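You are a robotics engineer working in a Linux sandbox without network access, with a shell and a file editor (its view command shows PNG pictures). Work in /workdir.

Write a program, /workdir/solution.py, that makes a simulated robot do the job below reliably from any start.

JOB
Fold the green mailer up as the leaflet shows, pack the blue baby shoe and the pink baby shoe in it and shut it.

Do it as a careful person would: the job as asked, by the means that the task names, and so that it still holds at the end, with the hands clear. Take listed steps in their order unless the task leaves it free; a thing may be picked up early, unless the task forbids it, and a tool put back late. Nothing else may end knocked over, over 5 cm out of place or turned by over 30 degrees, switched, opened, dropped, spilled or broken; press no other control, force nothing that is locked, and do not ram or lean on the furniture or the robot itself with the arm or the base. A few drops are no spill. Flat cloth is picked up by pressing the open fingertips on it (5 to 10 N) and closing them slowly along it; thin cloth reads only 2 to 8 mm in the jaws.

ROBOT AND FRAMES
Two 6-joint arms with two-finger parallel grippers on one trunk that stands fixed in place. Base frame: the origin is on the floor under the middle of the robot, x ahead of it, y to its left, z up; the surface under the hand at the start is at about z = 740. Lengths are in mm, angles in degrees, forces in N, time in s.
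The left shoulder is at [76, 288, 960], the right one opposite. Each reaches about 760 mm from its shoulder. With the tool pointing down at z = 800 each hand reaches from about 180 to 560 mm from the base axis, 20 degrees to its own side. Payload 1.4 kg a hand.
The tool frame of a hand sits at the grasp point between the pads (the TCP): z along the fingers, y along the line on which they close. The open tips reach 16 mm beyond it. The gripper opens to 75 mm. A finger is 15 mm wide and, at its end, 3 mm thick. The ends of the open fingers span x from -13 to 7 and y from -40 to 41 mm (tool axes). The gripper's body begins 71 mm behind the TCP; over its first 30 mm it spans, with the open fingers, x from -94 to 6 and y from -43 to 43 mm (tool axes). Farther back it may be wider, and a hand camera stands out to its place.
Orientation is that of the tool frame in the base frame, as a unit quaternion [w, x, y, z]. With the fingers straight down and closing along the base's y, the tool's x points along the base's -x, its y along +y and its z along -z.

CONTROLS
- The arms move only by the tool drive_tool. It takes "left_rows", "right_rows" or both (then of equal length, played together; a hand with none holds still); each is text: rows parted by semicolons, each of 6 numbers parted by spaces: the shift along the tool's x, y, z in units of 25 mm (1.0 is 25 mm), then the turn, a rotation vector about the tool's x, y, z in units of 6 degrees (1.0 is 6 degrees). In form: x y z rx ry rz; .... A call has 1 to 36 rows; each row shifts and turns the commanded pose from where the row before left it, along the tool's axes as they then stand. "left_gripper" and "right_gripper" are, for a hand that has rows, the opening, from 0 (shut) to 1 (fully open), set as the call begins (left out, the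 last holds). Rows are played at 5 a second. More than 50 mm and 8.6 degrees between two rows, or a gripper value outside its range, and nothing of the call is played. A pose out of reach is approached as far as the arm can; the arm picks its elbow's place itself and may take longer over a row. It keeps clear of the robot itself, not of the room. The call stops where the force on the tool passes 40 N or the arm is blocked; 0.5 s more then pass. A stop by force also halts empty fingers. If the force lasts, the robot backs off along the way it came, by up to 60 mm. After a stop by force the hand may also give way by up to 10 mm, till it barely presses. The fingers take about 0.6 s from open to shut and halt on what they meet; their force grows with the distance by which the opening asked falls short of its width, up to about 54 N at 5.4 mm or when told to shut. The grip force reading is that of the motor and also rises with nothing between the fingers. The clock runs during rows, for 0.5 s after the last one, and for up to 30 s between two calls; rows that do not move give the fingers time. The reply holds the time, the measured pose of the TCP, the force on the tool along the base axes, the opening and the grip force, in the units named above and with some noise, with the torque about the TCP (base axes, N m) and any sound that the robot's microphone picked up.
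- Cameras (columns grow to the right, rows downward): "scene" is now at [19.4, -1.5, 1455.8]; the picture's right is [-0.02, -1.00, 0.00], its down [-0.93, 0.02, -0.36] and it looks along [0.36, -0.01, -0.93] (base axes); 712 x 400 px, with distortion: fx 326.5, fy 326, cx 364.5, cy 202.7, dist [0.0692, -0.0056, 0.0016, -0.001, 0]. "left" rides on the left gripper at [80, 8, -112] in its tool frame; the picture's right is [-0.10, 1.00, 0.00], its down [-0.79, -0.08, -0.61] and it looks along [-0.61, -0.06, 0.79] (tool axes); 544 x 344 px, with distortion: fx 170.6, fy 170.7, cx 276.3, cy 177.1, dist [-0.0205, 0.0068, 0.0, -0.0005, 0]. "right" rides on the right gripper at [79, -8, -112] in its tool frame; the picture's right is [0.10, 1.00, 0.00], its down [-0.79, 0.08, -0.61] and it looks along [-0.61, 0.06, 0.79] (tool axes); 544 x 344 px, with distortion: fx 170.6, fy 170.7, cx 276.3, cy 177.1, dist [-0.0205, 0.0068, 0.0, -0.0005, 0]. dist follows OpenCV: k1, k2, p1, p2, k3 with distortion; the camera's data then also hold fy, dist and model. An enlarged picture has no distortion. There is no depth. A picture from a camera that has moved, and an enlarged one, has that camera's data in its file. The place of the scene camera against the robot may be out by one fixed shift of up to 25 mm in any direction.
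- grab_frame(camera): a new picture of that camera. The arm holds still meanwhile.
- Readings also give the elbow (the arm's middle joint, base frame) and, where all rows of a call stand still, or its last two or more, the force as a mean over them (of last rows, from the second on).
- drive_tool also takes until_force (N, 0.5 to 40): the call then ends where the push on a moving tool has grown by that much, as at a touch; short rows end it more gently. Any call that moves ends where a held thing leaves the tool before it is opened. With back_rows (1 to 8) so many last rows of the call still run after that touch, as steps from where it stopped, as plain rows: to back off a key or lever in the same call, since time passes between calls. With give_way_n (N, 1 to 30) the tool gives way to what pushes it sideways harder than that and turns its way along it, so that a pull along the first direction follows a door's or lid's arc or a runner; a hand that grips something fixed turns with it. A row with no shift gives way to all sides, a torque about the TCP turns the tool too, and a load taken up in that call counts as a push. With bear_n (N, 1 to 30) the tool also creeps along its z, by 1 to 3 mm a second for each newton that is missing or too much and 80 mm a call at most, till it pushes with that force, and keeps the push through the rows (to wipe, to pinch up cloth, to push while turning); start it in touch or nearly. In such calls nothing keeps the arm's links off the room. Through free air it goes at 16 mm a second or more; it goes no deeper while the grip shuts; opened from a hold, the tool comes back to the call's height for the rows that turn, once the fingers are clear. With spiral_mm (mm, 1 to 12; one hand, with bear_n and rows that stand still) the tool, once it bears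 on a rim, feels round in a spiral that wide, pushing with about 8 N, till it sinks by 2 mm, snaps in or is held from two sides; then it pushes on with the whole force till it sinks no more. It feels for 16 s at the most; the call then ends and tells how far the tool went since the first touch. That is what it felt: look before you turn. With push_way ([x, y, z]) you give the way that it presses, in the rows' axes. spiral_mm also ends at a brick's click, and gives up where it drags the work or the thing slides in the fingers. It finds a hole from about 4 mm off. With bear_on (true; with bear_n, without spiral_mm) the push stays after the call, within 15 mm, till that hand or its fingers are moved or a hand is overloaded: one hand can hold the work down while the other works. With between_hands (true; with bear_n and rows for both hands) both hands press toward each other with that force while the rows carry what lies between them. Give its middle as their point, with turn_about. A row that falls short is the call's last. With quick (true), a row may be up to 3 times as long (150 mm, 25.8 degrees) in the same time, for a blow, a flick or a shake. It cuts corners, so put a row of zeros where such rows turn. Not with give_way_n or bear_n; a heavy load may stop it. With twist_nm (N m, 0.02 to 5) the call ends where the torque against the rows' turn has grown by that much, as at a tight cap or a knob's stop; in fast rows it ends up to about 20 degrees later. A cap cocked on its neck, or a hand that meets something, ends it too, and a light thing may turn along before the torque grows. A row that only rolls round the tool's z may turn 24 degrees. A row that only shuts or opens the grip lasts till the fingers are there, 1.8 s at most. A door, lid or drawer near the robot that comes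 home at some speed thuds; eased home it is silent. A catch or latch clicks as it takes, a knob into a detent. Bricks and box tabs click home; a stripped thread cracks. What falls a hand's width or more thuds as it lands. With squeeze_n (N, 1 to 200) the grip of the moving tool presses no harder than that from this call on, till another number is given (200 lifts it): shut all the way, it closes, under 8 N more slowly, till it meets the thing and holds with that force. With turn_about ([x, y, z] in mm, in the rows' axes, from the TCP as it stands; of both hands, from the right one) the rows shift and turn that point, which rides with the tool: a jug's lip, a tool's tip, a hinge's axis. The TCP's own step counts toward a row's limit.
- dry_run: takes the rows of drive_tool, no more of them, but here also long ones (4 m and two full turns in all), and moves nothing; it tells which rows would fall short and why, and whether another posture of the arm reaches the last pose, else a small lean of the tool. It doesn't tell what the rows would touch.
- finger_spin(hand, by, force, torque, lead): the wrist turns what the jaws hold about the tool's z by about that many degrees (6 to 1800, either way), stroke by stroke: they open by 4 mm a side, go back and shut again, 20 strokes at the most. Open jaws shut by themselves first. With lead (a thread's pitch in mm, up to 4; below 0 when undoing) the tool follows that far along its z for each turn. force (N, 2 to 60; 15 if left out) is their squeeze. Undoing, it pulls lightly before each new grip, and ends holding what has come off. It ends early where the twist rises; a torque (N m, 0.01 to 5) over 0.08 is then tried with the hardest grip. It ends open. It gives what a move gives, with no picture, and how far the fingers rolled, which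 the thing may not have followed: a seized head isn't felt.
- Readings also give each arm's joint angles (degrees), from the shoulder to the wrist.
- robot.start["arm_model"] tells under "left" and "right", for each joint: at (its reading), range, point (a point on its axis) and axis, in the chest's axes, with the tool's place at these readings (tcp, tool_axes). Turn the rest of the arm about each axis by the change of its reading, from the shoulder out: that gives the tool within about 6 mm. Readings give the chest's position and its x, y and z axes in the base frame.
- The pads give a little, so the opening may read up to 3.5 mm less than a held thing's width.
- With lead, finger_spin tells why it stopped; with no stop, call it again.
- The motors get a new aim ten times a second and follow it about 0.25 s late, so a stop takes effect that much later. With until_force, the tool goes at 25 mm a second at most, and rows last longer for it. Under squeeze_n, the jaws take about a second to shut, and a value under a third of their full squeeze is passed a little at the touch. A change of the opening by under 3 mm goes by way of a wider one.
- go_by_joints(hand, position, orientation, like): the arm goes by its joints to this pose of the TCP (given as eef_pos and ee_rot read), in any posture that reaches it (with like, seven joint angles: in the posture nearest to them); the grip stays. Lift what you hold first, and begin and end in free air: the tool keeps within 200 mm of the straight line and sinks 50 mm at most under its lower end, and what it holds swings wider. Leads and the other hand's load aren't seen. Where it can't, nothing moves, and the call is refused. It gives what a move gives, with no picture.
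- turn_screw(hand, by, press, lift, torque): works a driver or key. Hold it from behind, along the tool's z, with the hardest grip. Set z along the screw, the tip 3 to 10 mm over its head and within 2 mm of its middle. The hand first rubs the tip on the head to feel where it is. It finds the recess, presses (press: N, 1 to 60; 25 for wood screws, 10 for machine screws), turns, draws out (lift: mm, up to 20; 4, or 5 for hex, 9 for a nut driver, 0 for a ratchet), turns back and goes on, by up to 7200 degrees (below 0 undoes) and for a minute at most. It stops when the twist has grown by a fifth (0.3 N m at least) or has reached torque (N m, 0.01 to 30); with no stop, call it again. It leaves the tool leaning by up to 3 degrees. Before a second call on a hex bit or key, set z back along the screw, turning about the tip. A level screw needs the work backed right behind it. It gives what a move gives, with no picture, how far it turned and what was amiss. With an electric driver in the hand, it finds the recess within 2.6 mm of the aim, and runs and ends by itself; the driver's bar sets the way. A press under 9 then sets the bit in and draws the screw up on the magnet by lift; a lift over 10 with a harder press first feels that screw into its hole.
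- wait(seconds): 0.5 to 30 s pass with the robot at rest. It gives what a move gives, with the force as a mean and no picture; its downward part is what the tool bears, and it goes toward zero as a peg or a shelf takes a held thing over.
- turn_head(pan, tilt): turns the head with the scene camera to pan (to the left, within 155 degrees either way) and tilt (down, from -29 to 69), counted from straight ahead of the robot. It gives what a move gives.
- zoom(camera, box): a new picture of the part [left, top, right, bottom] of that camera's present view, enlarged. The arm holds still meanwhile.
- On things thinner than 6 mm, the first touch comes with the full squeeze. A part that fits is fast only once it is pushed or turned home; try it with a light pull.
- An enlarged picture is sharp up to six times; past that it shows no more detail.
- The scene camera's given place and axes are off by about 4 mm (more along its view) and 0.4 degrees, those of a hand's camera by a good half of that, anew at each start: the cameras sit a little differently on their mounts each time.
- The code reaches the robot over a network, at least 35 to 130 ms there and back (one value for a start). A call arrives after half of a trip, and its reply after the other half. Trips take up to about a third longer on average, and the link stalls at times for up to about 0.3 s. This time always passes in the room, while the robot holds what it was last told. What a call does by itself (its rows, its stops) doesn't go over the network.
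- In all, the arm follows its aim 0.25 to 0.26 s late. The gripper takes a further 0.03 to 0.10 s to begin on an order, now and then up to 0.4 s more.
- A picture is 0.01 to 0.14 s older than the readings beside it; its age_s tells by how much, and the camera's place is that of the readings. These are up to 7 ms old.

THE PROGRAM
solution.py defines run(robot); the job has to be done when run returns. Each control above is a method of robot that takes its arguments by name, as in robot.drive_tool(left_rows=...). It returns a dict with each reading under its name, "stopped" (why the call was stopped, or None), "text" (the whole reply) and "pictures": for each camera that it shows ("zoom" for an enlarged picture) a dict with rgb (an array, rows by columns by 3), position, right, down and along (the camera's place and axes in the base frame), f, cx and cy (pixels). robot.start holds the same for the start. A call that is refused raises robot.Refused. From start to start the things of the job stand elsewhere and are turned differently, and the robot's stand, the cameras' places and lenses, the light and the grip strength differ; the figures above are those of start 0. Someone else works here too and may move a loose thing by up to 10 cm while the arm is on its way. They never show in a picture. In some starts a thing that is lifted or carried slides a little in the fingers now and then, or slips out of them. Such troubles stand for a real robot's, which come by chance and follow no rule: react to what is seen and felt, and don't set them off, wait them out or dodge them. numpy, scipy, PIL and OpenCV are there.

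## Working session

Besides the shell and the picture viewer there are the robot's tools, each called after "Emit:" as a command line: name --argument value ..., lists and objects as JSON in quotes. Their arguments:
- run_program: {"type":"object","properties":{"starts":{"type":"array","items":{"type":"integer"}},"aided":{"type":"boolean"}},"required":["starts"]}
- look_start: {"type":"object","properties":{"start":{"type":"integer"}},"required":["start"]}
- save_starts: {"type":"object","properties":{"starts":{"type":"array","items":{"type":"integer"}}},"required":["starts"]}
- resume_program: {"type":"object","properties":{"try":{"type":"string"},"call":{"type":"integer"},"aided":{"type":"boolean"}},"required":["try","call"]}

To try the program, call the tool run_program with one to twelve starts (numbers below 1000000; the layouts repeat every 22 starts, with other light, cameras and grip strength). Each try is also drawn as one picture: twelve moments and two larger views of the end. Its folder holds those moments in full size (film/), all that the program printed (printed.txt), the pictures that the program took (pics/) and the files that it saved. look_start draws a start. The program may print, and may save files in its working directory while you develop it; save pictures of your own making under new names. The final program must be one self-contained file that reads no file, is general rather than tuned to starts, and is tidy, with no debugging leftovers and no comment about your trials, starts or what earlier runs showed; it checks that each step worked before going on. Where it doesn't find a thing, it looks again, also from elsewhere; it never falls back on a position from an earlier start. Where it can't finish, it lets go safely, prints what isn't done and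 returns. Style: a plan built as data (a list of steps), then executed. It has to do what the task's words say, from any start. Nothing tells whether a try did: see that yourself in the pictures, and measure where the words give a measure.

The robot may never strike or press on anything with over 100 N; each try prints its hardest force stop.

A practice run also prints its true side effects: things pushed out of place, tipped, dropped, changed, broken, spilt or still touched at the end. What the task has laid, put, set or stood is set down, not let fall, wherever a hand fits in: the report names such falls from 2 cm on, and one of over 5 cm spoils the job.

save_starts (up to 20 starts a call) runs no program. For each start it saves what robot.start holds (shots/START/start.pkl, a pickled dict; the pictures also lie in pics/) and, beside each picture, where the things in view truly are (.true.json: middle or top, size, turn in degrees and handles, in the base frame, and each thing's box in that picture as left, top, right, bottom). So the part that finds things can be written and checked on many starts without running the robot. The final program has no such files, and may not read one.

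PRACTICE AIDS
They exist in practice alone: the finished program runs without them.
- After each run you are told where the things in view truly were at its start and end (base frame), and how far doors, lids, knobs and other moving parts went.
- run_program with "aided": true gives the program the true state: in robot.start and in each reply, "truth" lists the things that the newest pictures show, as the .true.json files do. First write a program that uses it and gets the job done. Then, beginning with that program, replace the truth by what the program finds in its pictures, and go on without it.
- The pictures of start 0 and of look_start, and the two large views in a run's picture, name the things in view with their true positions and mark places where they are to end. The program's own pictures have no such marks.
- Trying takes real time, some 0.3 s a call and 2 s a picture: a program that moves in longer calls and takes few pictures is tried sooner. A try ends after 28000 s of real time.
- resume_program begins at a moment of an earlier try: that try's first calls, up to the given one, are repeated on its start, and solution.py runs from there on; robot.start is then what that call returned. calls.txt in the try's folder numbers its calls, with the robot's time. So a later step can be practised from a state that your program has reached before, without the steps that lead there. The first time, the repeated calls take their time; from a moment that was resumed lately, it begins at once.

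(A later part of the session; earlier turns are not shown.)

```bash
cd /workdir/dev; cat p0.py p1.py p2.py
```

```text
"""Folds the green mailer, packs both baby shoes in it and shuts it."""
import re
from collections import namedtuple
from contextlib import suppress
from copy import copy
from functools import cached_property
from itertools import product

import cv2
import numpy as np
from scipy import ndimage
from scipy.optimize import least_squares, minimize
from scipy.spatial.distance import cdist
from scipy.spatial.transform import Rotation

TABLE_Z = 740.0
U, V, Z = np.eye(3)


class Failed(Exception):
    """A step did not reach its goal."""


class Slipped(Failed):
    """What the jaws had between them has left them."""

    def __init__(self, row):
        super().__init__("the thing slipped out of the fingers")
        self.row = row


# ---------------------------------------------------------------- geometry

def vec(*values):
    return np.array(values, float)


def unit(v):
    return np.asarray(v, float) / np.linalg.norm(v)


def sin(deg):
    return np.sin(np.radians(deg))


def cos(deg):
    return np.cos(np.radians(deg))


def wrap(deg):
    return (deg + 180) % 360 - 180


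def turn(axis, deg):
    x, y, z = unit(axis)
    k = np.array([[0, -z, y], [z, 0, -x], [-y, x, 0]])
    return np.eye(3) + sin(deg) * k + (1 - cos(deg)) * k @ k


def rotvec(matrix):
    return Rotation.from_matrix(matrix).as_rotvec()


def rotmat(vector):
    return Rotation.from_rotvec(vector).as_matrix()


def grip_axes(along, camera):
    """Tool axes with the fingers pointing `along` and the hand's camera on the side `camera`."""
    z = unit(along)
    x = unit(camera - np.dot(camera, z) * z)
    return np.column_stack([x, np.cross(z, x), z])


def tool(lean, toward, camera):
    """Tool axes: the fingers lean from straight down toward one azimuth, the camera stands toward another."""
    return turn([sin(toward), -cos(toward), 0], lean) @ grip_axes(-Z, vec(cos(camera), sin(camera), 0))


def steps(first, last, pitch):
    return np.linspace(first, last, int(np.ceil(abs(last - first) / pitch)) + 1)


# ---------------------------------------------------------------- the mailer
# Mailer frame: origin under the middle of the base, u to the right, v toward the lid, z up.

CARD = 2.6
Panel = namedtuple("Panel", "parent hinge out outline")


def both_halves(half):
    return half + [(-u, v) for u, v in half[::-1]]


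def cut_blank():
    """The panels of the flat blank: each one's parent, a point of its crease, the way out from it and its outline."""
    ear = [(84.2, 67), (139.5, 67), (143.5, 71), (143.5, 118.3), (119, 132), (84.2, 134.3)]
    wing = [(77, 138), (86, 139.5), (97, 144.5), (108, 152), (119, 163), (130, 177), (139.5, 191.5), (139.5, 230),
            (77, 253)]
    panels = {
        "base": (None, (0, 0), V, both_halves([(87.6, -63.7), (87.6, 63.7)])),
        "front": ("base", (0, -63.7), -V, both_halves([(5, -126), (11, -136), (84.2, -136), (84.2, -63.7)])),
        "back": ("base", (0, 63.7), V, both_halves([(84.2, 63.7), (84.2, 136)])),
        "lid": ("back", (0, 136), V, both_halves([(77, 136), (77, 259)])),
        "tuck": ("lid", (0, 259), V, both_halves([(71.7, 259), (71.7, 303), (70, 311), (66, 318), (59, 323), (50, 325)])),
    }
    for name, side in (("right", 1), ("left", -1)):
        for part, parent, outline in (
                ("front ear", "front", [(u, -v) for u, v in ear[::-1]]),
                ("back ear", "back", ear),
                ("wing", "lid", wing),
                ("outer", "base", [(87.6, -65), (160.6, -65), (160.6, 65), (87.6, 65)]),
                ("top", name + " outer", [(160.6, -61), (166.6, -61), (166.6, 61), (160.6, 61)]),
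                ("inner", name + " top", [(166.6, -61), (236.8, -57.5), (236.8, 57.5), (166.6, 61)])):
            panels[f"{name} {part}"] = (parent, (side * outline[0][0], 0), side * U,
                                        [(side * u, v) for u, v in outline[::side]])
    return {name: Panel(parent, vec(*hinge, CARD / 2), out, np.array([(u, v, CARD / 2) for u, v in outline]))
            for name, (parent, hinge, out, outline) in panels.items()}


PANELS = cut_blank()


def draw_blank():
    """A map of the flat blank, two cells to the mm, that holds the index of the panel in each cell."""
    cells = np.full((1400, 1400), -1, np.int16)
    for index, panel in enumerate(PANELS.values()):
        cv2.fillPoly(cells, [np.round(panel.outline[:, 1::-1] * 2 + 700).astype(np.int32)], index)
    return cells


BLANK = draw_blank()


def panel_at(points):
    cell = np.clip(points[..., :2] * 2 + 700.5, 0, 1399).astype(int)
    return BLANK[cell[..., 0], cell[..., 1]]


Rim = namedtuple("Rim", "panel at along out crease")


def trace_rims(pitch=5):
    """Points on the outlines of all panels, the ways along and out there, and the crease that runs there, if any."""
    found = []
    for index, panel in enumerate(PANELS.values()):
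        for a, b in zip(panel.outline, np.roll(panel.outline, -1, 0)):
            count = int(np.linalg.norm(b - a) / pitch)
            found += [(index, a + (b - a) * (k + 0.5) / count, unit(b - a)) for k in range(count)]
    index, at, along = map(np.array, zip(*found))
    out = np.cross(along, Z)
    neighbour = panel_at(at + out)
    return Rim(index, at, along, out, np.where(neighbour < 0, -1, np.maximum(index, neighbour)))


RIMS = trace_rims()


def carried_by(name):
    """A panel and all those that hang on it."""
    return [name] + [other for child, panel in PANELS.items() if panel.parent == name for other in carried_by(child)]


class Mailer:
    """Where the mailer lies (base frame) and how far each crease is folded."""

    def __init__(self, x, y, yaw, folds=()):
        self.x, self.y, self.yaw = x, y, yaw
        self.origin, self.axes = vec(x, y, TABLE_Z), turn(Z, yaw)
        self.folds = {**dict.fromkeys(PANELS, 0.0), **dict(folds)}

    def changed(self, shift=(0, 0, 0), folds=()):
        return Mailer(self.x + shift[0], self.y + shift[1], self.yaw + shift[2], {**self.folds, **dict(folds)})

    @cached_property
    def placements(self):
        """For each panel, the turn and shift that take it from the flat blank to the base frame."""
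        placed = {None: (self.axes, self.origin)}
        for name, panel in PANELS.items():
            rot, shift = placed[panel.parent]
            fold = turn(vec(panel.out[1], -panel.out[0], 0), self.folds[name])
            placed[name] = rot @ fold, shift + rot @ (panel.hinge - fold @ panel.hinge)
        del placed[None]
        return placed

    @cached_property
    def stacked(self):
        return [np.array(column) for column in zip(*self.placements.values())]

    def place(self, panel, points):
        """Takes points of the flat blank, each on the panel with the given index, to the base frame."""
        rots, shifts = self.stacked
        return np.einsum("nij,nj->ni", rots[panel], points) + shifts[panel]

    def hits(self, eye, points):
        """For each point, how far along the line from the eye to it the first panel lies (1 is at the point)."""
        rots, shifts = self.stacked
        starts, rays = (eye - shifts)[:, None] @ rots, (points - eye) @ rots
        shares = (CARD / 2 - starts[..., 2]) / (rays[..., 2] + 1e-9)
        hit = panel_at(starts + shares[..., None] * rays) == np.arange(len(PANELS))[:, None]
        return np.where(hit & (shares > 0), shares, np.inf).min(0)

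    def edges(self, eye):
        """The cuts and the sharp creases that show from the eye, on the card's faces toward it."""
        rots, shifts = self.stacked
        facing = np.sign(((eye - shifts) * rots[:, :, 2]).sum(1) - CARD / 2)
        rim = select(RIMS, np.abs([*self.folds.values(), 90])[RIMS.crease] > 25)
        rim = rim._replace(at=rim.at + facing[rim.panel, None] * CARD / 2 * Z)
        return select(rim, self.hits(eye, self.place(rim.panel, rim.at)) > 0.995)

    def outline(self, eye, names=PANELS):
        """The edges of the named panels that stand out against the table."""
        rim = self.edges(eye)
        beyond = [self.hits(eye, self.place(rim.panel, rim.at + gap * rim.out)) for gap in (2.5, 7)]
        return select(rim, np.isinf(beyond).all(0) & np.isin(list(PANELS), list(names))[rim.panel])


def select(columns, which):
    return type(columns)(*(column[which] for column in columns))


# ---------------------------------------------------------------- arms

JOINTS = [0, 1, 3, 4, 5, 6]
JOINT_STIFFNESS = vec(200, 200, 200, 28, 13, 8)  # N m per radian

FULL_OPENING = 75.0
SHUT_TIP = vec(-1, 0, 16)

# A point of a path: where the working point of the hand is, the tool's axes and the force that it bears with.
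Way = namedtuple("Way", "at axes force", defaults=(None, np.zeros(3)))


class Chain:
    """The kinematics of one arm, in the base frame."""

    def __init__(self, model, chest):
        self.zero = np.array(model["at"], float)[JOINTS]
        self.limits = np.array(model["range"], float)[JOINTS]
        self.points = np.array(model["point"], float)[JOINTS] + chest
        self.axes = np.array(model["axis"], float)[JOINTS]
        self.axes /= np.linalg.norm(self.axes, axis=1)[:, None]
        self.tcp = np.array(model["tcp"], float) + chest
        self.tool = Rotation.from_matrix(np.array(model["tool_axes"], float).T).as_matrix()

    def amended(self, errors):
        """The chain with these errors: six joint offsets, the foot's shift and tilt, and the two long links' lengths."""
        chain, tilt = copy(self), rotmat(np.radians([*errors[9:11], 0]))
        points = np.vstack([self.points, self.tcp])
        for joint, more in zip((2, 3), errors[11:13]):
            points[joint:] += more * unit(self.points[joint] - self.points[joint - 1])
        points = (points - points[0]) @ tilt.T + points[0] + errors[6:9]
        chain.zero, chain.points, chain.tcp = self.zero - errors[:6], points[:6], points[6]
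        chain.axes, chain.tool = self.axes @ tilt.T, tilt @ self.tool
        return chain

    def forward(self, q):
        rot, shift, points, axes = np.eye(3), np.zeros(3), [], []
        for angle, axis, point in zip(q - self.zero, self.axes, self.points):
            points.append(rot @ point + shift)
            axes.append(rot @ axis)
            step = turn(axis, angle)
            shift = shift + rot @ (point - step @ point)
            rot = rot @ step
        return rot @ self.tcp + shift, rot @ self.tool, np.array(points), np.array(axes)

    def inverse(self, at, axes, q):
        """The joint angles of a pose, and how many degrees they stay inside their limits."""
        for _ in range(40):
            tcp, rot, points, joint_axes = self.forward(q)
            miss = np.r_[at - tcp, 150 * rotvec(axes @ rot.T)]
            if np.abs(miss).max() < 0.05:
                break
            jac = np.r_[np.cross(joint_axes, tcp - points).T, 150 * joint_axes.T]
            change = np.degrees(np.linalg.solve(jac.T @ jac + 25 * np.eye(6), jac.T @ miss))
            q = q + change * min(1, 20 / np.abs(change).max())
            q[2] = max(q[2], -10)
        if np.abs(miss).max() > 1:
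            return q, -99.0
        return q, min((q - self.limits[:, 0]).min(), (self.limits[:, 1] - q).min())


class Arm:
    """One arm. Its paths are given in its own view of the mailer frame, where u counts toward its own side."""
    load = None
    squeezing = False

    def __init__(self, start, name):
        self.name, self.side = name, 1 if name == "right" else -1
        self.mirror = np.diag([self.side, 1, 1.0])
        self.tool_mirror = np.diag([1, self.side, 1.0])
        self.chain = self.true_chain = Chain(start["arm_model"][name], vec(*start["chest position"]))
        self.errors = np.zeros(19)  # those of the chain, then the shift and turn of the camera on its mount
        self.tip = SHUT_TIP
        self.read(start)
        self.start_over()

    def read(self, reply):
        w, x, y, z = reply[self.name + "_ee_rot"]
        self.reading = vec(*reply[self.name + "_eef_pos"]), Rotation.from_quat([x, y, z, w]).as_matrix()
        self.angles = self.chain.inverse(*self.reading, vec(*reply[self.name + "_joint angles"])[JOINTS])[0]
        self.force = vec(*reply[self.name + "_wrist_force"])
        self.opening = float(reply[self.name + "_gripper_width"])

    def start_over(self):
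        """Takes the measured pose for the commanded one."""
        self.told, self.told_angles, self.bias = self.reading, self.angles, np.zeros(3)
        self.aim = Way(*self.actual())

    def actual(self):
        tcp, axes = self.true_chain.forward(self.angles)[:2]
        return tcp + axes @ self.tip, axes

    def allow_for(self, errors):
        self.errors, self.true_chain = errors, self.chain.amended(errors)
        tcp, axes = self.true_chain.forward(self.told_angles)[:2]
        self.aim = Way(tcp + axes @ self.tip, axes)

    def offset(self, at):
        """How far from a point the hand is found when its readings put it there."""
        return self.true_chain.forward(self.chain.inverse(at, tool(0, 0, 180), self.chain.zero)[0])[0] - at

    def margin(self, at, axes):
        """How many degrees the joints stay inside their limits with the shut fingertips at a pose."""
        return self.true_chain.inverse(at - axes @ SHUT_TIP, axes, self.chain.zero)[1]

    def work_with(self, tip):
        """Makes another point of the hand the one that paths move."""
        tip = self.tool_mirror @ tip
        self.aim = self.aim._replace(at=self.aim.at + self.aim.axes @ (tip - self.tip))
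        self.tip = tip

    def row_to(self, way):
        """The row that takes the hand to a way point (base frame), allowing for the arm's errors and its give."""
        at = way.at + self.bias
        q, margin = self.true_chain.inverse(at - way.axes @ self.tip, way.axes, self.told_angles)
        _, _, points, axes = self.true_chain.forward(q)
        torques = np.cross(axes, at - points) @ way.force / 1000
        goal, goal_axes = self.chain.forward(q + np.degrees(torques / JOINT_STIFFNESS))[:2]
        if margin < 0:
            raise Failed(f"the {self.name} hand cannot reach {np.round(way.at)}")
        at, axes = self.told
        self.told, self.told_angles = (goal, goal_axes), q
        return np.r_[axes.T @ (goal - at) / 25, np.degrees(rotvec(axes.T @ goal_axes)) / 6]


def tip_corner(arm):
    """How far the fingertip's lowest corner lies under its middle."""
    return np.abs(arm.aim.axes[2]) @ [6, 3, 0]


class Hands:
    """Moves the two arms along paths given in the mailer frame."""

    def __init__(self, robot):
        self.robot = robot
        self.left, self.right = Arm(robot.start, "left"), Arm(robot.start, "right")
        self.both = self.left, self.right
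        self.frame = Mailer(390, 0, -90)
        self.heard = ""

    def other(self, arm):
        return self.left if arm is self.right else self.right

    def to_base(self, arm, way, axes):
        way = way if isinstance(way, Way) else Way(way)
        rot = self.frame.axes @ arm.mirror
        axes = axes if way.axes is None else rot @ way.axes @ arm.tool_mirror
        return Way(self.frame.origin + rot @ np.asarray(way.at, float), axes, rot @ np.asarray(way.force, float))

    def own(self, arm, point):
        return arm.mirror @ self.frame.axes.T @ (point - self.frame.origin)

    def where(self, arm):
        return self.own(arm, arm.actual()[0])

    def aimed(self, arm):
        return self.own(arm, arm.aim.at)

    def felt(self, arm):
        return arm.mirror @ self.frame.axes.T @ arm.force

    def move(self, arm, *path, opening=None, **how):
        self.move_together({arm: path}, {} if opening is None else {arm: opening}, **how)

    def move_together(self, paths, openings=None, **how):
        aims = {}
        for arm, path in paths.items():
            aims[arm] = [arm.aim]
            for way in path:
                aims[arm].append(self.to_base(arm, way, aims[arm][-1].axes))
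        self.follow(aims, openings, **how)

    def follow(self, aims, openings=None, pace=30, rest=0, **extra):
        """Plays way points (base frame) at so many mm a row, all arms in step, then `rest` still rows."""
        ways = {arm: [] for arm in aims}
        for k in range(1, max(map(len, aims.values()))):
            legs = {arm: (aim[min(k, len(aim)) - 1], aim[min(k, len(aim) - 1)]) for arm, aim in aims.items()}
            count = 1 + int(max(max(np.linalg.norm(b.at - a.at) / pace, np.linalg.norm(b.force - a.force) / 3,
                                    np.degrees(np.linalg.norm(rotvec(a.axes.T @ b.axes))) / 7) for a, b in legs.values()))
            for arm, (a, b) in legs.items():
                swing = rotvec(a.axes.T @ b.axes)
                ways[arm] += [Way(a.at + t * (b.at - a.at), a.axes @ rotmat(t * swing), a.force + t * (b.force - a.force))
                              for t in np.arange(1, count + 1) / count]
        before = {arm: (arm.told, arm.told_angles) for arm in aims}
        try:
            rows = {arm: [arm.row_to(way) for way in ways[arm]] + [np.zeros(6)] * rest for arm in aims}
        except Failed:
            for arm in aims:
                arm.told, arm.told_angles = before[arm]
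            raise
        for arm in aims:
            arm.aim = aims[arm][-1]
        extra.update({arm.name + "_gripper": width / FULL_OPENING for arm, width in (openings or {}).items()})
        for k in range(0, max(map(len, rows.values())), 36):
            biases = {arm: arm.bias for arm in aims}
            try:
                self.drive({arm: part[k:k + 36] for arm, part in rows.items()}, extra)
            except Slipped as slip:
                if any(arm.load for arm in aims):
                    raise
                left = {arm: ways[arm][min(k + slip.row, len(ways[arm])) - 1:] for arm in aims}
                for arm in aims:
                    arm.bias = biases[arm]
                return self.follow({arm: [arm.aim._replace(force=left[arm][0].force)] + left[arm] for arm in aims},
                                   None, pace + 0.1, rest, **extra)

    def drive(self, rows, extra):
        texts = {arm.name + "_rows": ";".join(" ".join(f"{x:.4f}" for x in row) for row in part)
                 for arm, part in rows.items()}
        reply = self.robot.drive_tool(**texts, **extra)
        self.take(reply)
        short = [line for line in reply["text"].splitlines() if "out of reach" in line]
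        if reply["stopped"] or short:
            for arm in rows:
                arm.start_over()
            why = reply["stopped"] or short[0]
            if "left the tool" in why:
                row = re.search(r"row (\d+)", why)
                raise Slipped(int(row[1]) if row else 36)
            raise Failed(f"a move was cut short ({why})")

    def grip(self, arm, opening, rows=5, newtons=200):
        arm.squeezing = newtons < 200
        self.follow({arm: [arm.aim] * 2}, {arm: opening}, rest=rows - 1, squeeze_n=newtons)

    def wait(self, seconds):
        self.take(self.robot.wait(seconds=seconds))

    def take(self, reply):
        for arm in self.both:
            arm.read(reply)
        self.heard += "".join(line for line in reply["text"].splitlines() if "sound" in line or "heard" in line)

    def settle(self, *arms, within=0.8, tries=3):
        """Works off what the joints' friction leaves between the aim and the hand."""
        for _ in range(tries):
            misses = {arm: arm.actual()[0] - arm.aim.at for arm in arms}
            if max(np.abs(miss).max() for miss in misses.values()) < within:
                break
            for arm, miss in misses.items():
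                arm.bias = np.clip(arm.bias - 0.9 * miss, -15, 15)
            self.follow({arm: [arm.aim] * 2 for arm in arms}, rest=1)

    def travel(self, arm, *path, **how):
        """A move through free air, which needs none of the last pose's corrections."""
        arm.bias = np.zeros(3)
        self.move(arm, *path, **how)

    def touch(self, arm, at):
        """Sets the hand down near a point; returns the height at which it just touches, or 0 beyond the table."""
        at = at + tip_corner(arm) * Z
        self.move(arm, at + 8 * Z, pace=15, rest=2)
        self.settle(arm, within=1.2, tries=2)
        for height in (2, -2, -6, -10, -14):
            self.move(arm, at + height * Z, pace=4, rest=2)
            if arm.force[2] > 3.5:
                return self.where(arm)[2] + (arm.force[2] - 2) / 7.5
        return 0

    def press(self, points, newtons, brace=(0, 0, 0)):
        """Bears down with shut fingertips on a point for each arm, and sideways with the force `brace`."""
        points = {arm: at + tip_corner(arm) * Z for arm, at in points.items()}
        self.move_together({arm: [at - Z] for arm, at in points.items()}, pace=3, rest=1)
        asked = dict.fromkeys(points, 0)
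        for _ in range(4):
            for arm in points:
                asked[arm] += min(0.6 * (newtons - arm.force[2]), 10)
            self.move_together({arm: [Way(at - Z, None, brace - asked[arm] * Z)] for arm, at in points.items()},
                               pace=3, rest=1)
            if min(arm.force[2] for arm in points) > 0.85 * newtons:
                return
```

```bash
cd /workdir/dev; cat p6.py
```

```text
# ---------------------------------------------------------------- the work
# Paths are given as for the right hand; the left hand does them mirrored.

def ray(out, deg):
    return cos(deg) * out + sin(deg) * Z


def leaning(outward, toward_robot):
    """Tool axes of a hand that leans to its own side and toward the robot, its jaws closing along u."""
    return turn(V, outward) @ turn(U, toward_robot) @ tool(0, 180, -90)


def forking(toward_robot):
    """Tool axes of a hand that leans toward the robot, its jaws closing in the plane in which the lid swings."""
    return turn(U, toward_robot) @ turn(V, 21) @ tool(0, 90, 0)


def finger(axes, opening, side):
    """The tip of the open finger that stands on a given side."""
    return SHUT_TIP + (opening / 2 + 1) * np.sign(axes[:, 1] @ side) * V


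def on_panel(panel, u, v, off, folds):
    """The point that lies `off` before the inner face of a panel at its point u, v."""
    rot, shift = Mailer(0, 0, 0, folds).placements[panel]
    return rot @ vec(u, v, CARD / 2 + off) + shift - TABLE_Z * Z


BESIDE = Way(vec(230, -20, 125), tool(35, 180, -90))
BLANK_VIEWS = [Way(vec(*at), axes) for at, axes in (
    ((120, 0, 150), tool(0, 0, -90)), ((150, -20, 130), tool(35, 180, -90)), ((140, -30, 130), tool(58, 165, -100)),
    ((50, 70, 150), tool(22, 110, -90)), ((90, -10, 140), leaning(10, 33)), ((60, 0, 170), tool(15, 150, -150)),
    ((120, -80, 170), tool(6, -90, -50)), ((120, 0, 150), tool(10, 90, 0)), ((90, -10, 180), forking(40)))]

Pin = namedtuple("Pin", "at axes newtons brace above")
ON_FAR_SIDE = Pin((-110, 0, 0), tool(40, 180, -90), 24, (-2, 0, 0), 60)
ON_LID = Pin((0, 185, 0), tool(38, 125, -80), 24, (-2, 0, 0), 90)
ON_BASE_REAR = Pin((-45, 50, 0), tool(45, 190, -60), 24, (0, -4, 0), 70)
ON_BASE = Pin((50, -20, 0), tool(38, 160, -20), 20, (0, 0, 0), 60)
ON_NEAR_SIDE = Pin((148, 0, 0), tool(32, 180, -90), 26, (0, 0, 0), 60)
IN_BOX = Pin((14, -12, 0), leaning(15, 22), 18, (0, 0, 0), 115)

Flap = namedtuple("Flap", "edge out length axes top push")
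INNER_EDGE = Flap(vec(236.8, 0, 0), U, 73, tool(7, 180, -90), 60, 8)
WING_EDGE = Flap(vec(139.5, 203, 0), U, 62.5, turn(V, 7) @ turn(Z, -8) @ tool(26, 90, -90), 50, 8)
FRONT_EDGE = Flap(vec(60, -136, 0), -V, 72.3, tool(7, 90, 0), 70, 12)

SHOE_GRIP_HEIGHT = 18
SLOTS = [Way(vec(0, 27, CARD), turn(U, 10) @ tool(0, 0, 0)), Way(vec(0, -24, CARD), turn(U, -6) @ tool(0, 0, 0))]


class Job:
    """What the robot knows, and the things that it can do."""

    def __init__(self, robot):
        self.robot = robot
        self.hands, self.eyes = Hands(robot), Eyes(robot)
        self.holds = {}  # how each hand holds the mailer, if it does
        self.shoes, self.packed = {}, {}
        self.mailer = self.room = self.route = None

    def look(self, doubts=None):
        self.mailer = self.hands.frame = measure(self.eyes.mailer_view(self.mailer), self.mailer, doubts or {})

    # ------------------------------------------------------------ coming and going

    def park(self, *arms):
        aims = {}
        for arm in arms or self.hands.both:
            arm.work_with(SHUT_TIP)
            arm.bias = np.zeros(3)
            rest = Way(vec(270, -440 * arm.side, TABLE_Z + 210), tool(0, 0, 180))
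            rise = max(TABLE_Z + 160 - arm.aim.at[2], 0) * (Z + 0.5 * (rest.at - arm.aim.at) * [1, 1, 0] / 250)
            aims[arm] = [arm.aim, Way(arm.aim.at + rise, arm.aim.axes), rest]
        self.hands.follow(aims, pace=40)

    def let_go(self, arm):
        """Lets go, and returns the point above the walls that the hand can draw out to."""
        hands = self.hands
        self.holds.pop(arm, None)
        if arm.aim.force.any():
            hands.move(arm, hands.aimed(arm) + 2 * Z)
        arm.work_with(SHUT_TIP)
        at = hands.aimed(arm)
        back = Z if arm.squeezing else hands.own(arm, arm.aim.at - arm.aim.axes[:, 2]) - at
        if arm.squeezing:
            hands.grip(arm, min(arm.opening + 22, FULL_OPENING))
        return at + np.clip((115 - at[2]) / max(back[2], 0.1), 0, 180) * back

    def withdraw(self, arm):
        """Takes a hand to wait beside the mailer."""
        out = self.let_go(arm)
        if np.linalg.norm(out - BESIDE.at) > 15:
            self.hands.travel(arm, out, BESIDE)

    def take_hold(self, arm, hold):
        if self.holds.get(arm) is not hold:
            self.withdraw(arm)
            self.holds[arm] = hold
            hold[0](self, arm, *hold[1:])
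            self.look()

    def clear_hands(self):
        """Sets down what a hand carries, lets go of the mailer and parks both arms."""
        for arm in self.hands.both:
            with suppress(Failed):
                if arm.load and arm.opening > 20:
                    at = self.hands.aimed(arm)
                    self.hands.move(arm, vec(*at[:2], 115), vec(max(at[0], 200), at[1], 115))
                    self.set_down(arm, TABLE_Z)
            arm.load = None
            with suppress(Failed):
                self.hands.travel(arm, self.let_go(arm))
            with suppress(Failed):
                self.park(arm)

    def recover(self, doubts):
        self.clear_hands()
        with suppress(Failed):
            if doubts or self.mailer and any(self.mailer.folds.values()):
                self.look(doubts)
            else:
                self.mailer = self.eyes.find_blank()

    def pin(self, arm, pin):
        """Pins the card to the table with the shut fingertips, braced against a push that is to come."""
        at = vec(*pin.at)
        self.hands.travel(arm, Way(at + pin.above * Z, pin.axes), at + 16 * Z, opening=0)
        self.hands.press({arm: at + CARD * Z}, pin.newtons, vec(*pin.brace))

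    def clamp(self, arm):
        """Takes the finished side wall between the fingers."""
        hands, at = self.hands, vec(84.6, -12, 47)
        hands.travel(arm, Way(vec(170, -10, 115), leaning(0, 45)), at + 50 * Z, opening=34)
        hands.settle(arm, within=1.5, tries=2)
        hands.move(arm, at, pace=15, rest=1)
        hands.settle(arm, within=1.5, tries=2)
        hands.grip(arm, 0, 7, newtons=15)
        hands.move(arm, Way(at, None, -8 * Z), rest=1)

    def back_up(self, arm):
        """Lays the shut fingers behind the back wall, so that the box cannot slide away from the robot."""
        def behind(gap, u=-12):
            return on_panel("back", u, 88, -8.3 - gap, self.mailer.folds)

        axes = turn(Z, 3) @ turn(U, self.mailer.folds["back"] - 90) @ tool(62, 180, -90)
        self.hands.travel(arm, Way(vec(190, 0, 130), axes), behind(25, 110) + 30 * Z, behind(15), opening=0)
        self.hands.settle(arm, within=1.5, tries=2)
        self.hands.move(arm, behind(0), pace=5, rest=1)

    # ------------------------------------------------------------ getting ready

    def survey(self, _):
        self.robot.turn_head(pan=0, tilt=60)
        self.park()
        self.mailer = self.eyes.find_blank()

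    def calibrate(self, arm):
        """Learns where the hand truly is from how its camera sees the blank."""
        blank, self.hands.frame = self.mailer, Mailer(*HOME, -90)
        sightings, errors = [], arm.errors
        for view in BLANK_VIEWS:
            self.hands.travel(arm, view, opening=FULL_OPENING, pace=40, rest=2)
            shot = self.eyes.hand_shot(arm)
            edges = blank_edges(from_hand(arm, shot, arm.angles, errors), blank)
            if len(edges.at) > 100:
                more = sightings + [Sighting(shot, arm.angles, edges)]
                better, misfits = arm_errors(arm, more, blank)
                if max(misfits) < 3.5:
                    sightings, errors = more, better
        self.park(arm)
        self.mailer = self.eyes.find_blank()
        if len(sightings) < 5 or np.linalg.norm(self.mailer.origin - blank.origin) > 4:
            raise Failed(f"the {arm.name} camera's pictures of the blank do not agree")
        arm.allow_for(errors)

    def plan_room(self, _):
        """Chooses a place for the mailer, near enough for the left hand to get at the wing, and a route there."""
        picture, self.hands.frame = self.eyes.overview(), Mailer(*HOME, -90)
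        self.shoes = self.eyes.find_shoes(picture)
        for colour in {"blue", "pink"} - set(self.shoes):
            self.seek_shoe(colour)
        self.room = Room(picture, self.mailer, self.shoes.values())
        home = HOME + np.mean([arm.offset(vec(320, -100 * arm.side, TABLE_Z))[:2] for arm in self.hands.both], 0)
        wing = self.hands.to_base(self.hands.left, Way(WING_EDGE.edge + vec(-55, 15, 62), WING_EDGE.axes), None)
        while home[0] > 355 and self.hands.left.margin(wing.at + vec(*home - HOME, 0), wing.axes) < 15:
            home[0] -= 4
        self.route = self.room.route(self.mailer, self.room.work_place(home), self.shoes.values())

    def clear_way(self, _):
        """Sets aside each shoe that is in the way or too far off to be taken straight from above."""
        needed = self.room.needed(self.route)
        for colour, shoe in list(self.shoes.items()):
            arm = self.nearer_arm(shoe)
            if needed[self.room.cells(shoe_axis(shoe))].min() < 28 or self.grasp(arm, shoe, leans=(0,)) is None:
                shoe = self.pick_up(arm, colour)
                others = [other for other in self.shoes.values() if other is not shoe]
                spot = self.room.free_spot(needed, shoe, others, arm.true_chain.points[0])
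                self.set_aside(arm, shoe, spot)

    def slide_blank(self, _):
        """Slides the blank along its route, stroke by stroke, under the fingertips of both hands."""
        for goal, within in zip(self.route[1:], (25, 25, 9)):
            for _ in range(10):
                way = goal - pose_of(self.mailer)
                way[2] = wrap(way[2])
                if np.linalg.norm(way * (1.2, 0.6, 3.5)) < within:
                    break
                way /= np.ceil(np.abs(way / (130, 130, 36)).max())
                creep = 0.1 + 9 / np.linalg.norm(way * (1, 1, 3.5))
                self.stroke(pose_of(self.mailer) + way * (1 + creep))
            else:
                raise Failed("the blank does not follow the fingers")
        self.hands.frame = self.mailer

    def stroke(self, goal):
        hands, start = self.hands, pose_of(self.mailer)
        blanks = [blank_at(pose) for pose in np.linspace(start, goal, 3 + int(abs(goal - start)[2] / 12))]
        grid = np.mgrid[-230:231:10, -130:321:10, 0:1].reshape(3, -1).T
        grid = grid[(panel_at(grid) >= 0) & (cdist(grid, RIMS.at[RIMS.crease < 0]).min(1) > 32)]
        tracks = np.array([blank.origin + grid @ blank.axes.T + CARD * Z for blank in blanks])
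        hands.frame, paths = Mailer(*HOME, -90), {}
        for arm in hands.both:
            reach = np.linalg.norm((tracks - arm.true_chain.points[0])[..., :2], axis=2)
            awkward = np.max([reach - 420, 200 - reach, max(290, self.room.front + 25) - tracks[..., 0]], (0, 1)).clip(0)
            best = ((arm.side * tracks[..., 1]).max(0) + 5 * awkward).argmin()
            paths[arm] = [hands.own(arm, at) for at in tracks[:, best]]
        hands.move_together({arm: [Way(path[0] + vec(20, 0, 100), turn(U, 4) @ tool(4, 180, -90)), path[0] + 14 * Z]
                             for arm, path in paths.items()}, dict.fromkeys(paths, 0))
        hands.press({arm: path[0] for arm, path in paths.items()}, 10)
        hands.move_together({arm: [Way(vec(*at[:2], hands.aimed(arm)[2]), None, arm.aim.force * Z + 5 * unit(at - before))
                                   for at, before in zip(path, [2 * path[0] - path[1]] + path)]
                             for arm, path in paths.items()}, pace=11)
        hands.move_together({arm: [path[-1] + 5 * Z, path[-1] + vec(20, 0, 100), BESIDE] for arm, path in paths.items()})
        self.mailer = blanks[-1]
        self.look()

    # ------------------------------------------------------------ folding the box

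    def pry(self, arm, flap):
        """Lifts a flat flap by friction on its edge, so far that its crease keeps it ajar."""
        hands, (edge, out, length, axes, top, push) = self.hands, flap
        arm.work_with(finger(axes, 60, out))
        hands.travel(arm, Way(edge + 30 * out + 90 * Z, axes), edge + 12 * out + 30 * Z, opening=60)
        edge = edge + hands.touch(arm, edge + 9 * out) * Z
        crease = edge - length * out
        hands.move(arm, edge + 9 * out + 3 * Z, edge + 4 * out + 2 * Z,
                   *[Way(edge - 2 * out, None, -share * push * out - down * Z) for share, down in ((0.5, 3), (0.75, 4), (1, 5))],
                   pace=3, rest=2)
        hands.move(arm, *[Way(edge - 2 * out, None, -push * out - down * Z) for down in (4, 3, 2, 1)],
                   *[Way(crease + (length - 2) * ray(out, a), None, -np.interp(a, (0, 10, 30), (push, push + 2, 10)) * ray(out, a))
                     for a in steps(0, top, 5)], pace=8)
        hands.move(arm, crease + (length + 3) * ray(out, top), crease + (length + 25) * ray(out, top))

    def lift_back(self, arm):
        """Slips one finger under the wing and swings the lid and the back wall up."""
        def swing(angle):
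            return Way(vec(114 - min(0.3 * angle, 6), 63.7, 0) + 146 * ray(V, angle), turn(-axes[:, 2], angle / 2) @ axes)

        hands, axes = self.hands, tool(62, 152, -118)
        arm.work_with(finger(axes, FULL_OPENING, -Z))
        hands.travel(arm, Way(vec(170, 150, 120), axes), opening=FULL_OPENING)
        hands.move(arm, vec(155, 210, 25), pace=15, rest=2)
        floor = hands.touch(arm, vec(152, 210, 2)) + 1
        hands.move(arm, vec(152, 210, floor), vec(114, 210, floor), pace=8, rest=1)
        hands.move(arm, *map(swing, steps(2, 95, 6)), pace=15, rest=1)
        hands.move(arm, *map(swing, steps(95, 45, 6)), swing(45).at - 70 * axes[:, 2], pace=15)

    def bend(self, arm, swing, first, top, last, pace):
        """Bends a crease far past square and dwells there, since card springs back by two fifths."""
        self.hands.move(arm, *map(swing, steps(first, top, 7)), pace=pace, rest=1)
        self.hands.wait(10)
        self.hands.move(arm, *map(swing, steps(top, last, 7)), pace=pace)

    def fold_back(self, arm):
        def swing(angle):
            def ramp(angles, values):
                return np.interp(angle, angles, values)
            at = vec(ramp((80, 110), (100, 55)), 63.7, 0) + ramp((110, 145), (146, 90)) * ray(V, angle) + 7 * ray(V, angle - 90)
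            return Way(at, tool(ramp((85, 130), (68, 35)), ramp((60, 90), (160, 178)), ramp((60, 90), (-110, -92))))

        first = min(self.mailer.folds["back"], 80) - 12
        self.hands.travel(arm, vec(200, 0, 150), Way(swing(first).at + 70 * U, swing(first).axes), opening=0)
        self.bend(arm, swing, first, 160, 80, pace=15)
        self.hands.move(arm, swing(80).at + 80 * U)

    def fold_front(self, arm):
        def swing(angle):
            low = max(0, 1 - angle / 60)
            at = vec(30, -63.7, 1.3 - 11 * low) + (58 + 12 * low) * ray(-V, angle) + 4 * ray(-V, angle - 90)
            return Way(at, tool(np.interp(angle, (30, 120), (16, 3)), 90, 0), 3 * ray(-V, angle + 90) - 2 * low * ray(-V, angle))

        first = min(self.mailer.folds["front"], 75)
        start = swing(first)
        self.hands.travel(arm, vec(180, 0, 160), Way(vec(130, -125, 120), tool(8, 90, 0)), start.at + vec(0, -15, 45),
                          start.at - 15 * V, opening=0)
        self.bend(arm, swing, first, 160, 75, pace=12)
        self.hands.move(arm, swing(75).at + 50 * Z, vec(160, -100, 130))

    def turn_ear(self, arm, way):
        """Swings an ear inward, pushing low down, where the wall that bears it does not give."""
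        def swing(angle):
            along, behind = turn(Z, -way * angle) @ U, turn(Z, -way * angle) @ V * way
            toward = np.interp(angle, (0, 60), (155, 174)) if way > 0 else 178
            return Way(vec(84.2, 65 * way, 16) + 46 * along + 5 * behind, tool(55, toward, toward + 90),
                       -np.clip(angle / 15, 0, 1) * behind)

        first = min(self.mailer.folds[f"{arm.name} {'back' if way > 0 else 'front'} ear"], 10) - 28
        start = swing(first)
        self.hands.travel(arm, *[Way(start.at - back * start.axes[:, 2], start.axes) for back in (80, 40, 0)], opening=0)
        self.hands.move(arm, *map(swing, steps(first, 108, 10)), pace=12, rest=8)
        self.hands.move(arm, *map(swing, steps(108, 45, 12)), vec(185, 40 * way, 70), pace=12)

    def fold_ears(self, arm):
        """Pushes both ears of one side far into the box with the two open fingers."""
        hands = self.hands
        hands.travel(arm, Way(vec(175, 3, 80), turn(U, 11) @ tool(18, 180, 0)), vec(145, 3, 45), opening=70)
        hands.move(arm, *[Way(vec(u, 3, 45), None, -2 * U) for u in (85, 50)], pace=12, rest=1)
        hands.wait(10)
        for u, opening in ((58, 54), (72, 38)):
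            hands.move(arm, vec(u, 3, 45), opening=opening, pace=6)
        hands.move(arm, vec(115, 3, 45), vec(170, 0, 90), pace=10)

    def right_back(self, arm):
        def swing(angle):
            return vec(98, 63.7, 1.3) + 146 * ray(V, angle) + 14 * ray(V, angle - 90)

        first = min(self.mailer.folds["back"] - 10, 70)
        self.hands.travel(arm, vec(200, 0, 150), Way(swing(first) + 75 * U, tool(68, 160, -110)), opening=0)
        self.hands.move(arm, *map(swing, steps(first, 95, 6)), pace=15, rest=2)
        self.hands.move(arm, swing(80), swing(80) + 80 * U, vec(200, 0, 150), pace=20)

    def right_front(self, arm):
        def swing(angle):
            return vec(30, -63.7, 1.3) + 58 * ray(-V, angle) + 6 * ray(-V, angle - 90)

        first = min(self.mailer.folds["front"] - 10, 70)
        self.hands.travel(arm, vec(180, 0, 160), Way(vec(130, -130, 130), tool(10, 90, 0)), swing(first) + vec(0, -15, 50),
                          swing(first) - 15 * V, opening=0)
        self.hands.move(arm, *map(swing, steps(first, 95, 6)), pace=8, rest=2)
        self.hands.move(arm, swing(70), swing(70) + 60 * Z, vec(180, -60, 130), pace=20)

    def roll_side(self, arm):
        """Raises a side wall, rolls its inner part over the ears between the jaws and presses it home."""
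        def rise(angle):
            low = max(0, 1 - angle / 60)
            at = vec(87.6, 22, 1.3 - 11 * low) + (134 + 12 * low) * ray(U, angle) + 4 * ray(U, angle - 90)
            return Way(at, leaning(25 - angle / 9, 38), -2 * low * ray(U, angle))

        def over(angle, opening):
            axes = leaning(np.interp(angle, (180, 207), (16, 0)), 38)
            pushing = vec(85, 22, 74) + np.interp(angle, (100, 180, 230), (53, 58, 55)) * ray(U, angle)
            pushing += np.interp(angle, (180, 230), (4, 2)) * ray(U, angle - 90)
            return Way(pushing + opening / 2 * axes[:, 1] * np.sign(axes[0, 1]), axes)

        hands, helper = self.hands, self.hands.other(arm)
        hands.travel(arm, Way(vec(260, 22, 90), leaning(25, 38)), vec(255, 22, 25), opening=0)
        floor = hands.touch(arm, vec(252, 22, 0)) + 2
        hands.move(arm, vec(252, 22, floor), vec(232, 22, floor), *map(rise, steps(8, 85, 7)), over(100, 0), pace=12, rest=1)
        for angle, opening in ((120, 36), (145, 75)):
            hands.move(arm, over(angle, opening), opening=opening, pace=8)
        hands.move(arm, *[over(angle, 75) for angle in steps(150, 180, 10)], pace=8, rest=1)
        if self.holds[helper][0] is Job.pin:
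            self.withdraw(helper)
        hands.move(arm, *[over(angle, 75) for angle in steps(180, 205, 10)], pace=8, rest=1)
        for angle, opening in ((207, 60), (222, 45), (240, 38)):
            hands.grip(arm, opening, 3)
            hands.move(arm, over(angle, opening), pace=4, rest=1)
        hands.grip(arm, 0, 6)
        hands.grip(arm, 0, 4, newtons=3)
        self.seat(arm)

    def seat(self, arm):
        """Presses on the wall's ridge with the gripper's body until the tabs click."""
        hands = self.hands
        at, height, hands.heard = hands.where(arm), 22, ""
        while "click" not in hands.heard:
            if arm.force[2] > 33 or height < -12:
                raise Failed(f"the {arm.name} inner wall does not click home")
            height -= 4 if arm.force[2] < 15 else 2
            hands.move(arm, vec(*at[:2], height), pace=4, rest=1)
        hands.move(arm, vec(*at[:2], 16), pace=4)
        parts = "outer", "top", "inner", "front ear", "back ear"
        self.mailer = self.mailer.changed(folds={f"{arm.name} {part}": 90 for part in parts})

    # ------------------------------------------------------------ the shoes

    def nearer_arm(self, shoe):
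        return self.hands.left if shoe.at[1] > self.mailer.y else self.hands.right

    def seek_shoe(self, colour):
        """Looks for a shoe with the scene camera, then with each hand's camera over its half of the table."""
        self.park()
        shoe = self.eyes.find_shoes(self.eyes.overview()).get(colour)
        for arm, y in product(self.hands.both, (400, 250)):
            if shoe is None:
                self.hands.follow({arm: [arm.aim, Way(vec(330, -y * arm.side, TABLE_Z + 230), tool(0, 0, 180))]}, rest=2)
                shoe = self.shoe_under(arm, colour)
                self.park(arm)
        if shoe is None:
            raise Failed(f"the {colour} shoe is not in view")
        self.shoes[colour] = shoe

    def shoe_under(self, arm, colour, *guesses):
        picture = self.eyes.hand_view(arm)
        found = (fit_shoe(picture, spot) for spot in (*guesses, *shoe_spots(picture)))
        return next((shoe for shoe in found if shoe and shoe.colour == colour), None)

    def grasp(self, arm, shoe, leans=(0, 10, 18, 26)):
        """The tool axes for a grip across a shoe, as upright as the arm's reach allows."""
        outward = unit((shoe.at - arm.true_chain.points[0]) * [1, 1, 0])
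        for lean in leans:
            options = [turn(np.cross(outward, Z), lean) @ grip_axes(-Z, way * turn(Z, shoe.heading) @ U) for way in (1, -1)]
            margins = [min(arm.margin(shoe.at + 12 * outward + height * Z, axes) for height in (10, 110)) for axes in options]
            if max(margins) > 5:
                return options[np.argmax(margins)]
        return None

    def pick_up(self, arm, colour):
        hands, shoe = self.hands, self.shoes[colour]
        self.park(arm)
        for _ in range(4):
            axes = self.grasp(arm, shoe)
            if axes is None:
                raise Failed(f"the {colour} shoe is out of reach")
            hands.follow({arm: [arm.aim, Way(shoe.at + 110 * Z, axes)]}, {arm: FULL_OPENING}, rest=2)
            guess, shoe = shoe, self.shoe_under(arm, colour, shoe.at)
            if shoe is None:
                self.seek_shoe(colour)
                raise Failed(f"the {colour} shoe was not where it had been")
            self.shoes[colour] = shoe
            if np.linalg.norm(shoe.at - guess.at) < 12 and abs(sin(shoe.heading - guess.heading)) < 0.12:
                break
        for height, pace in ((70, 20), (SHOE_GRIP_HEIGHT, 8)):
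            hands.follow({arm: [arm.aim, Way(shoe.at + height * Z, axes)]}, pace=pace, rest=1)
            if arm.force[2] > 12:
                raise Failed(f"the fingers came down on the {colour} shoe")
            hands.settle(arm, within=1.5, tries=2)
        hands.grip(arm, 0, 8, newtons=20)
        if arm.opening < 20:
            raise Failed(f"the fingers shut beside the {colour} shoe")
        arm.load = colour
        hands.follow({arm: [arm.aim, arm.aim._replace(at=arm.aim.at + 15 * Z)]}, pace=8)
        return shoe

    def set_down(self, arm, floor):
        """Lowers the shoe until the floor bears it, and opens the jaws a little."""
        hands = self.hands
        for height in (6, 1, -2, -5):
            hands.follow({arm: [arm.aim, Way(vec(*arm.aim.at[:2], floor + SHOE_GRIP_HEIGHT + height), arm.aim.axes)]},
                         pace=6, rest=1)
            if arm.force[2] > 4:
                break
        arm.load = None
        hands.grip(arm, min(arm.opening + 9, FULL_OPENING))
        hands.follow({arm: [arm.aim, Way(arm.aim.at - 95 * arm.aim.axes[:, 2], arm.aim.axes)]}, pace=12)

    def set_aside(self, arm, shoe, spot):
        swings = [wrap(heading - shoe.heading) for heading in (0, 180)]
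        at = vec(*spot[:2], arm.aim.at[2])
        swing = max(swings, key=lambda swing: min(arm.margin(at, turn(Z, swing) @ arm.aim.axes), 20) - abs(swing) / 10)
        self.hands.follow({arm: [arm.aim, Way(at, turn(Z, swing) @ arm.aim.axes)]}, pace=15)
        self.set_down(arm, TABLE_Z)
        self.shoes[shoe.colour] = shoe._replace(at=spot, heading=shoe.heading + swing)
        self.park(arm)

    def pack(self, _, colour):
        hands, slot = self.hands, SLOTS[len(self.packed)]
        self.seek_shoe(colour)
        arm = self.nearer_arm(self.shoes[colour])
        self.pick_up(arm, colour)
        low, high = (SHOE_GRIP_HEIGHT + height for height in (15, 88))
        near = vec(175, slot.at[1], low)
        hands.travel(arm, Way((hands.aimed(arm) + near) / 2, tool(0, 0, -70)), Way(near, tool(0, 0, 0)), pace=15)
        hands.move(arm, Way(near + (high - low) * Z, slot.axes), slot.at - high * slot.axes[:, 2], pace=15, rest=1)
        hands.settle(arm, within=1.5, tries=2)
        hands.move(arm, slot.at - (SHOE_GRIP_HEIGHT + 14) * slot.axes[:, 2], pace=8, rest=1)
        self.set_down(arm, TABLE_Z + CARD)
        hands.move(arm, vec(200, -10, 130))
        self.look()
        picture = self.eyes.mailer_view(self.mailer)
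        along = self.mailer.origin + (slot.at + 40 * Z + np.outer(np.arange(-30, 31, 5), U)) @ self.mailer.axes.T
        if is_shoe(picture.sample(picture.tint, picture.project(along))).mean() < 0.4:
            raise Failed(f"the {colour} shoe does not show in the box")
        self.packed[colour] = slot

    # ------------------------------------------------------------ the lid

    def fold_wing(self, arm):
        def swing(angle, push=3.5):
            def point(off):
                return on_panel("right wing", 113, 174, off, {**self.mailer.folds, "right wing": angle})
            at = point(-5 - 8 * np.clip(1 - angle / 50, 0, 1))
            return Way(at, tool(65, 165, -15), push * np.clip(angle / 15, 0, 1) * (point(1) - point(0)))

        hands, start = self.hands, swing(-15)
        hands.travel(arm, Way(vec(190, 0, 130), start.axes), start.at + vec(60, 8, 15), start, opening=0)
        hands.move(arm, *map(swing, steps(-15, 160, 10)), pace=10, rest=1)
        hands.wait(10)
        hands.move(arm, *[swing(angle, 0) for angle in steps(160, 75, 10)], pace=8)
        hands.move(arm, vec(150, 10, 125), vec(190, -20, 130))

    def fold_tuck(self, arm):
        """Takes the tuck between the fingers and rolls it forward; it has to stay springy to hold the lid."""
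        def roll(angle, lean, depth=12):
            at = on_panel("tuck", 15, 259 + depth, 0, {**self.mailer.folds, "tuck": angle})
            return Way(at, forking(lean), 1.5 * min(1, angle / 30) * V)

        hands, start = self.hands, roll(0, 25, 30)
        hands.travel(arm, Way(vec(150, -20, 230), start.axes), start.at - 65 * start.axes[:, 2], opening=60)
        hands.settle(arm, within=2, tries=2)
        hands.move(arm, start, pace=12)
        hands.move(arm, roll(10, 30, 14), opening=26, pace=8)
        hands.grip(arm, 14)
        hands.move(arm, *[roll(angle, angle + 10) for angle in steps(20, 76, 8)], roll(91, 86), pace=8, rest=1)
        hands.grip(arm, 5)
        hands.wait(10)
        hands.grip(arm, FULL_OPENING)
        away = roll(60, 65, 25)
        hands.move(arm, Way(away.at, away.axes), away.at + 70 * ray(-V, 35), vec(150, -50, 250))
        self.withdraw(hands.other(arm))

    def shut_lid(self, arm):
        """Forks the corner of lid and tuck, swings it down, steers the tuck behind the front wall and presses the lid."""
        def point(panel, v, off, lid, tuck=0):
            back = self.mailer.folds["back"]
            return on_panel(panel, 0, v, off, {"back": back, "lid": lid + 90 - back, "tuck": tuck})

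        def toward_hinge(lid):
            return 3 * (point("lid", 0, 0, lid) - point("lid", 1, 0, lid))

        def on_tuck(lid, tuck, lean, off=-2, push=1):
            return Way(point("tuck", 301, off, lid, tuck), forking(lean), push * toward_hinge(lid))

        def on_corner(lid, tuck):
            lean = lid + tuck / 2 - 90
            return Way(point("lid", 259, 0, lid) + 30 * ray(V, lean - 90), forking(lean), toward_hinge(lid))

        def move(path, backing, pace=5):
            hands.move_together({arm: path, helper: [Way(hands.aimed(helper), None, -backing * V)]}, pace=pace, rest=1)

        hands, helper, folds = self.hands, self.hands.other(arm), self.mailer.folds
        lid, tuck = folds["back"] + folds["lid"] - 90, folds["tuck"]
        arm.work_with(finger(forking(30), 48, -V))
        hands.travel(arm, Way(vec(120, -40, 270), forking(35)), on_tuck(lid, tuck, 35, -25, 0), opening=48)
        hands.settle(arm, within=2, tries=2)
        move([on_tuck(lid, tuck, 35, push=0), on_tuck(lid + 3, tuck + 15, 35), on_tuck(lid + 8, 90, 35)], 0)
        move([on_tuck(20, 93, 27), on_tuck(32, 95, 19), on_tuck(45, 100, 9)], 2)
        arm.work_with(SHUT_TIP)
        move([on_corner(45, 104)], 2)
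        hands.grip(arm, 43, 4)
        for lid, tuck in ((53, 116), (60, 116), (66, 112)):
            move([on_corner(lid, tuck)], 3)
        hands.grip(arm, 60, 4)
        arm.work_with(finger(forking(30), 60, V))
        for lid, lean in ((72, 14), (82, -2), (93, -12)):
            move([Way(point("lid", 217, -3, lid), forking(lean), -4 * Z)], 1, pace=4)
        hands.wait(10)
        hands.move(helper, hands.aimed(helper) + 20 * V)
        hands.move(arm, hands.aimed(arm) + 10 * Z, hands.aimed(arm) + 60 * Z, pace=10)
        self.mailer = self.mailer.changed(folds={"tuck": 90})
```

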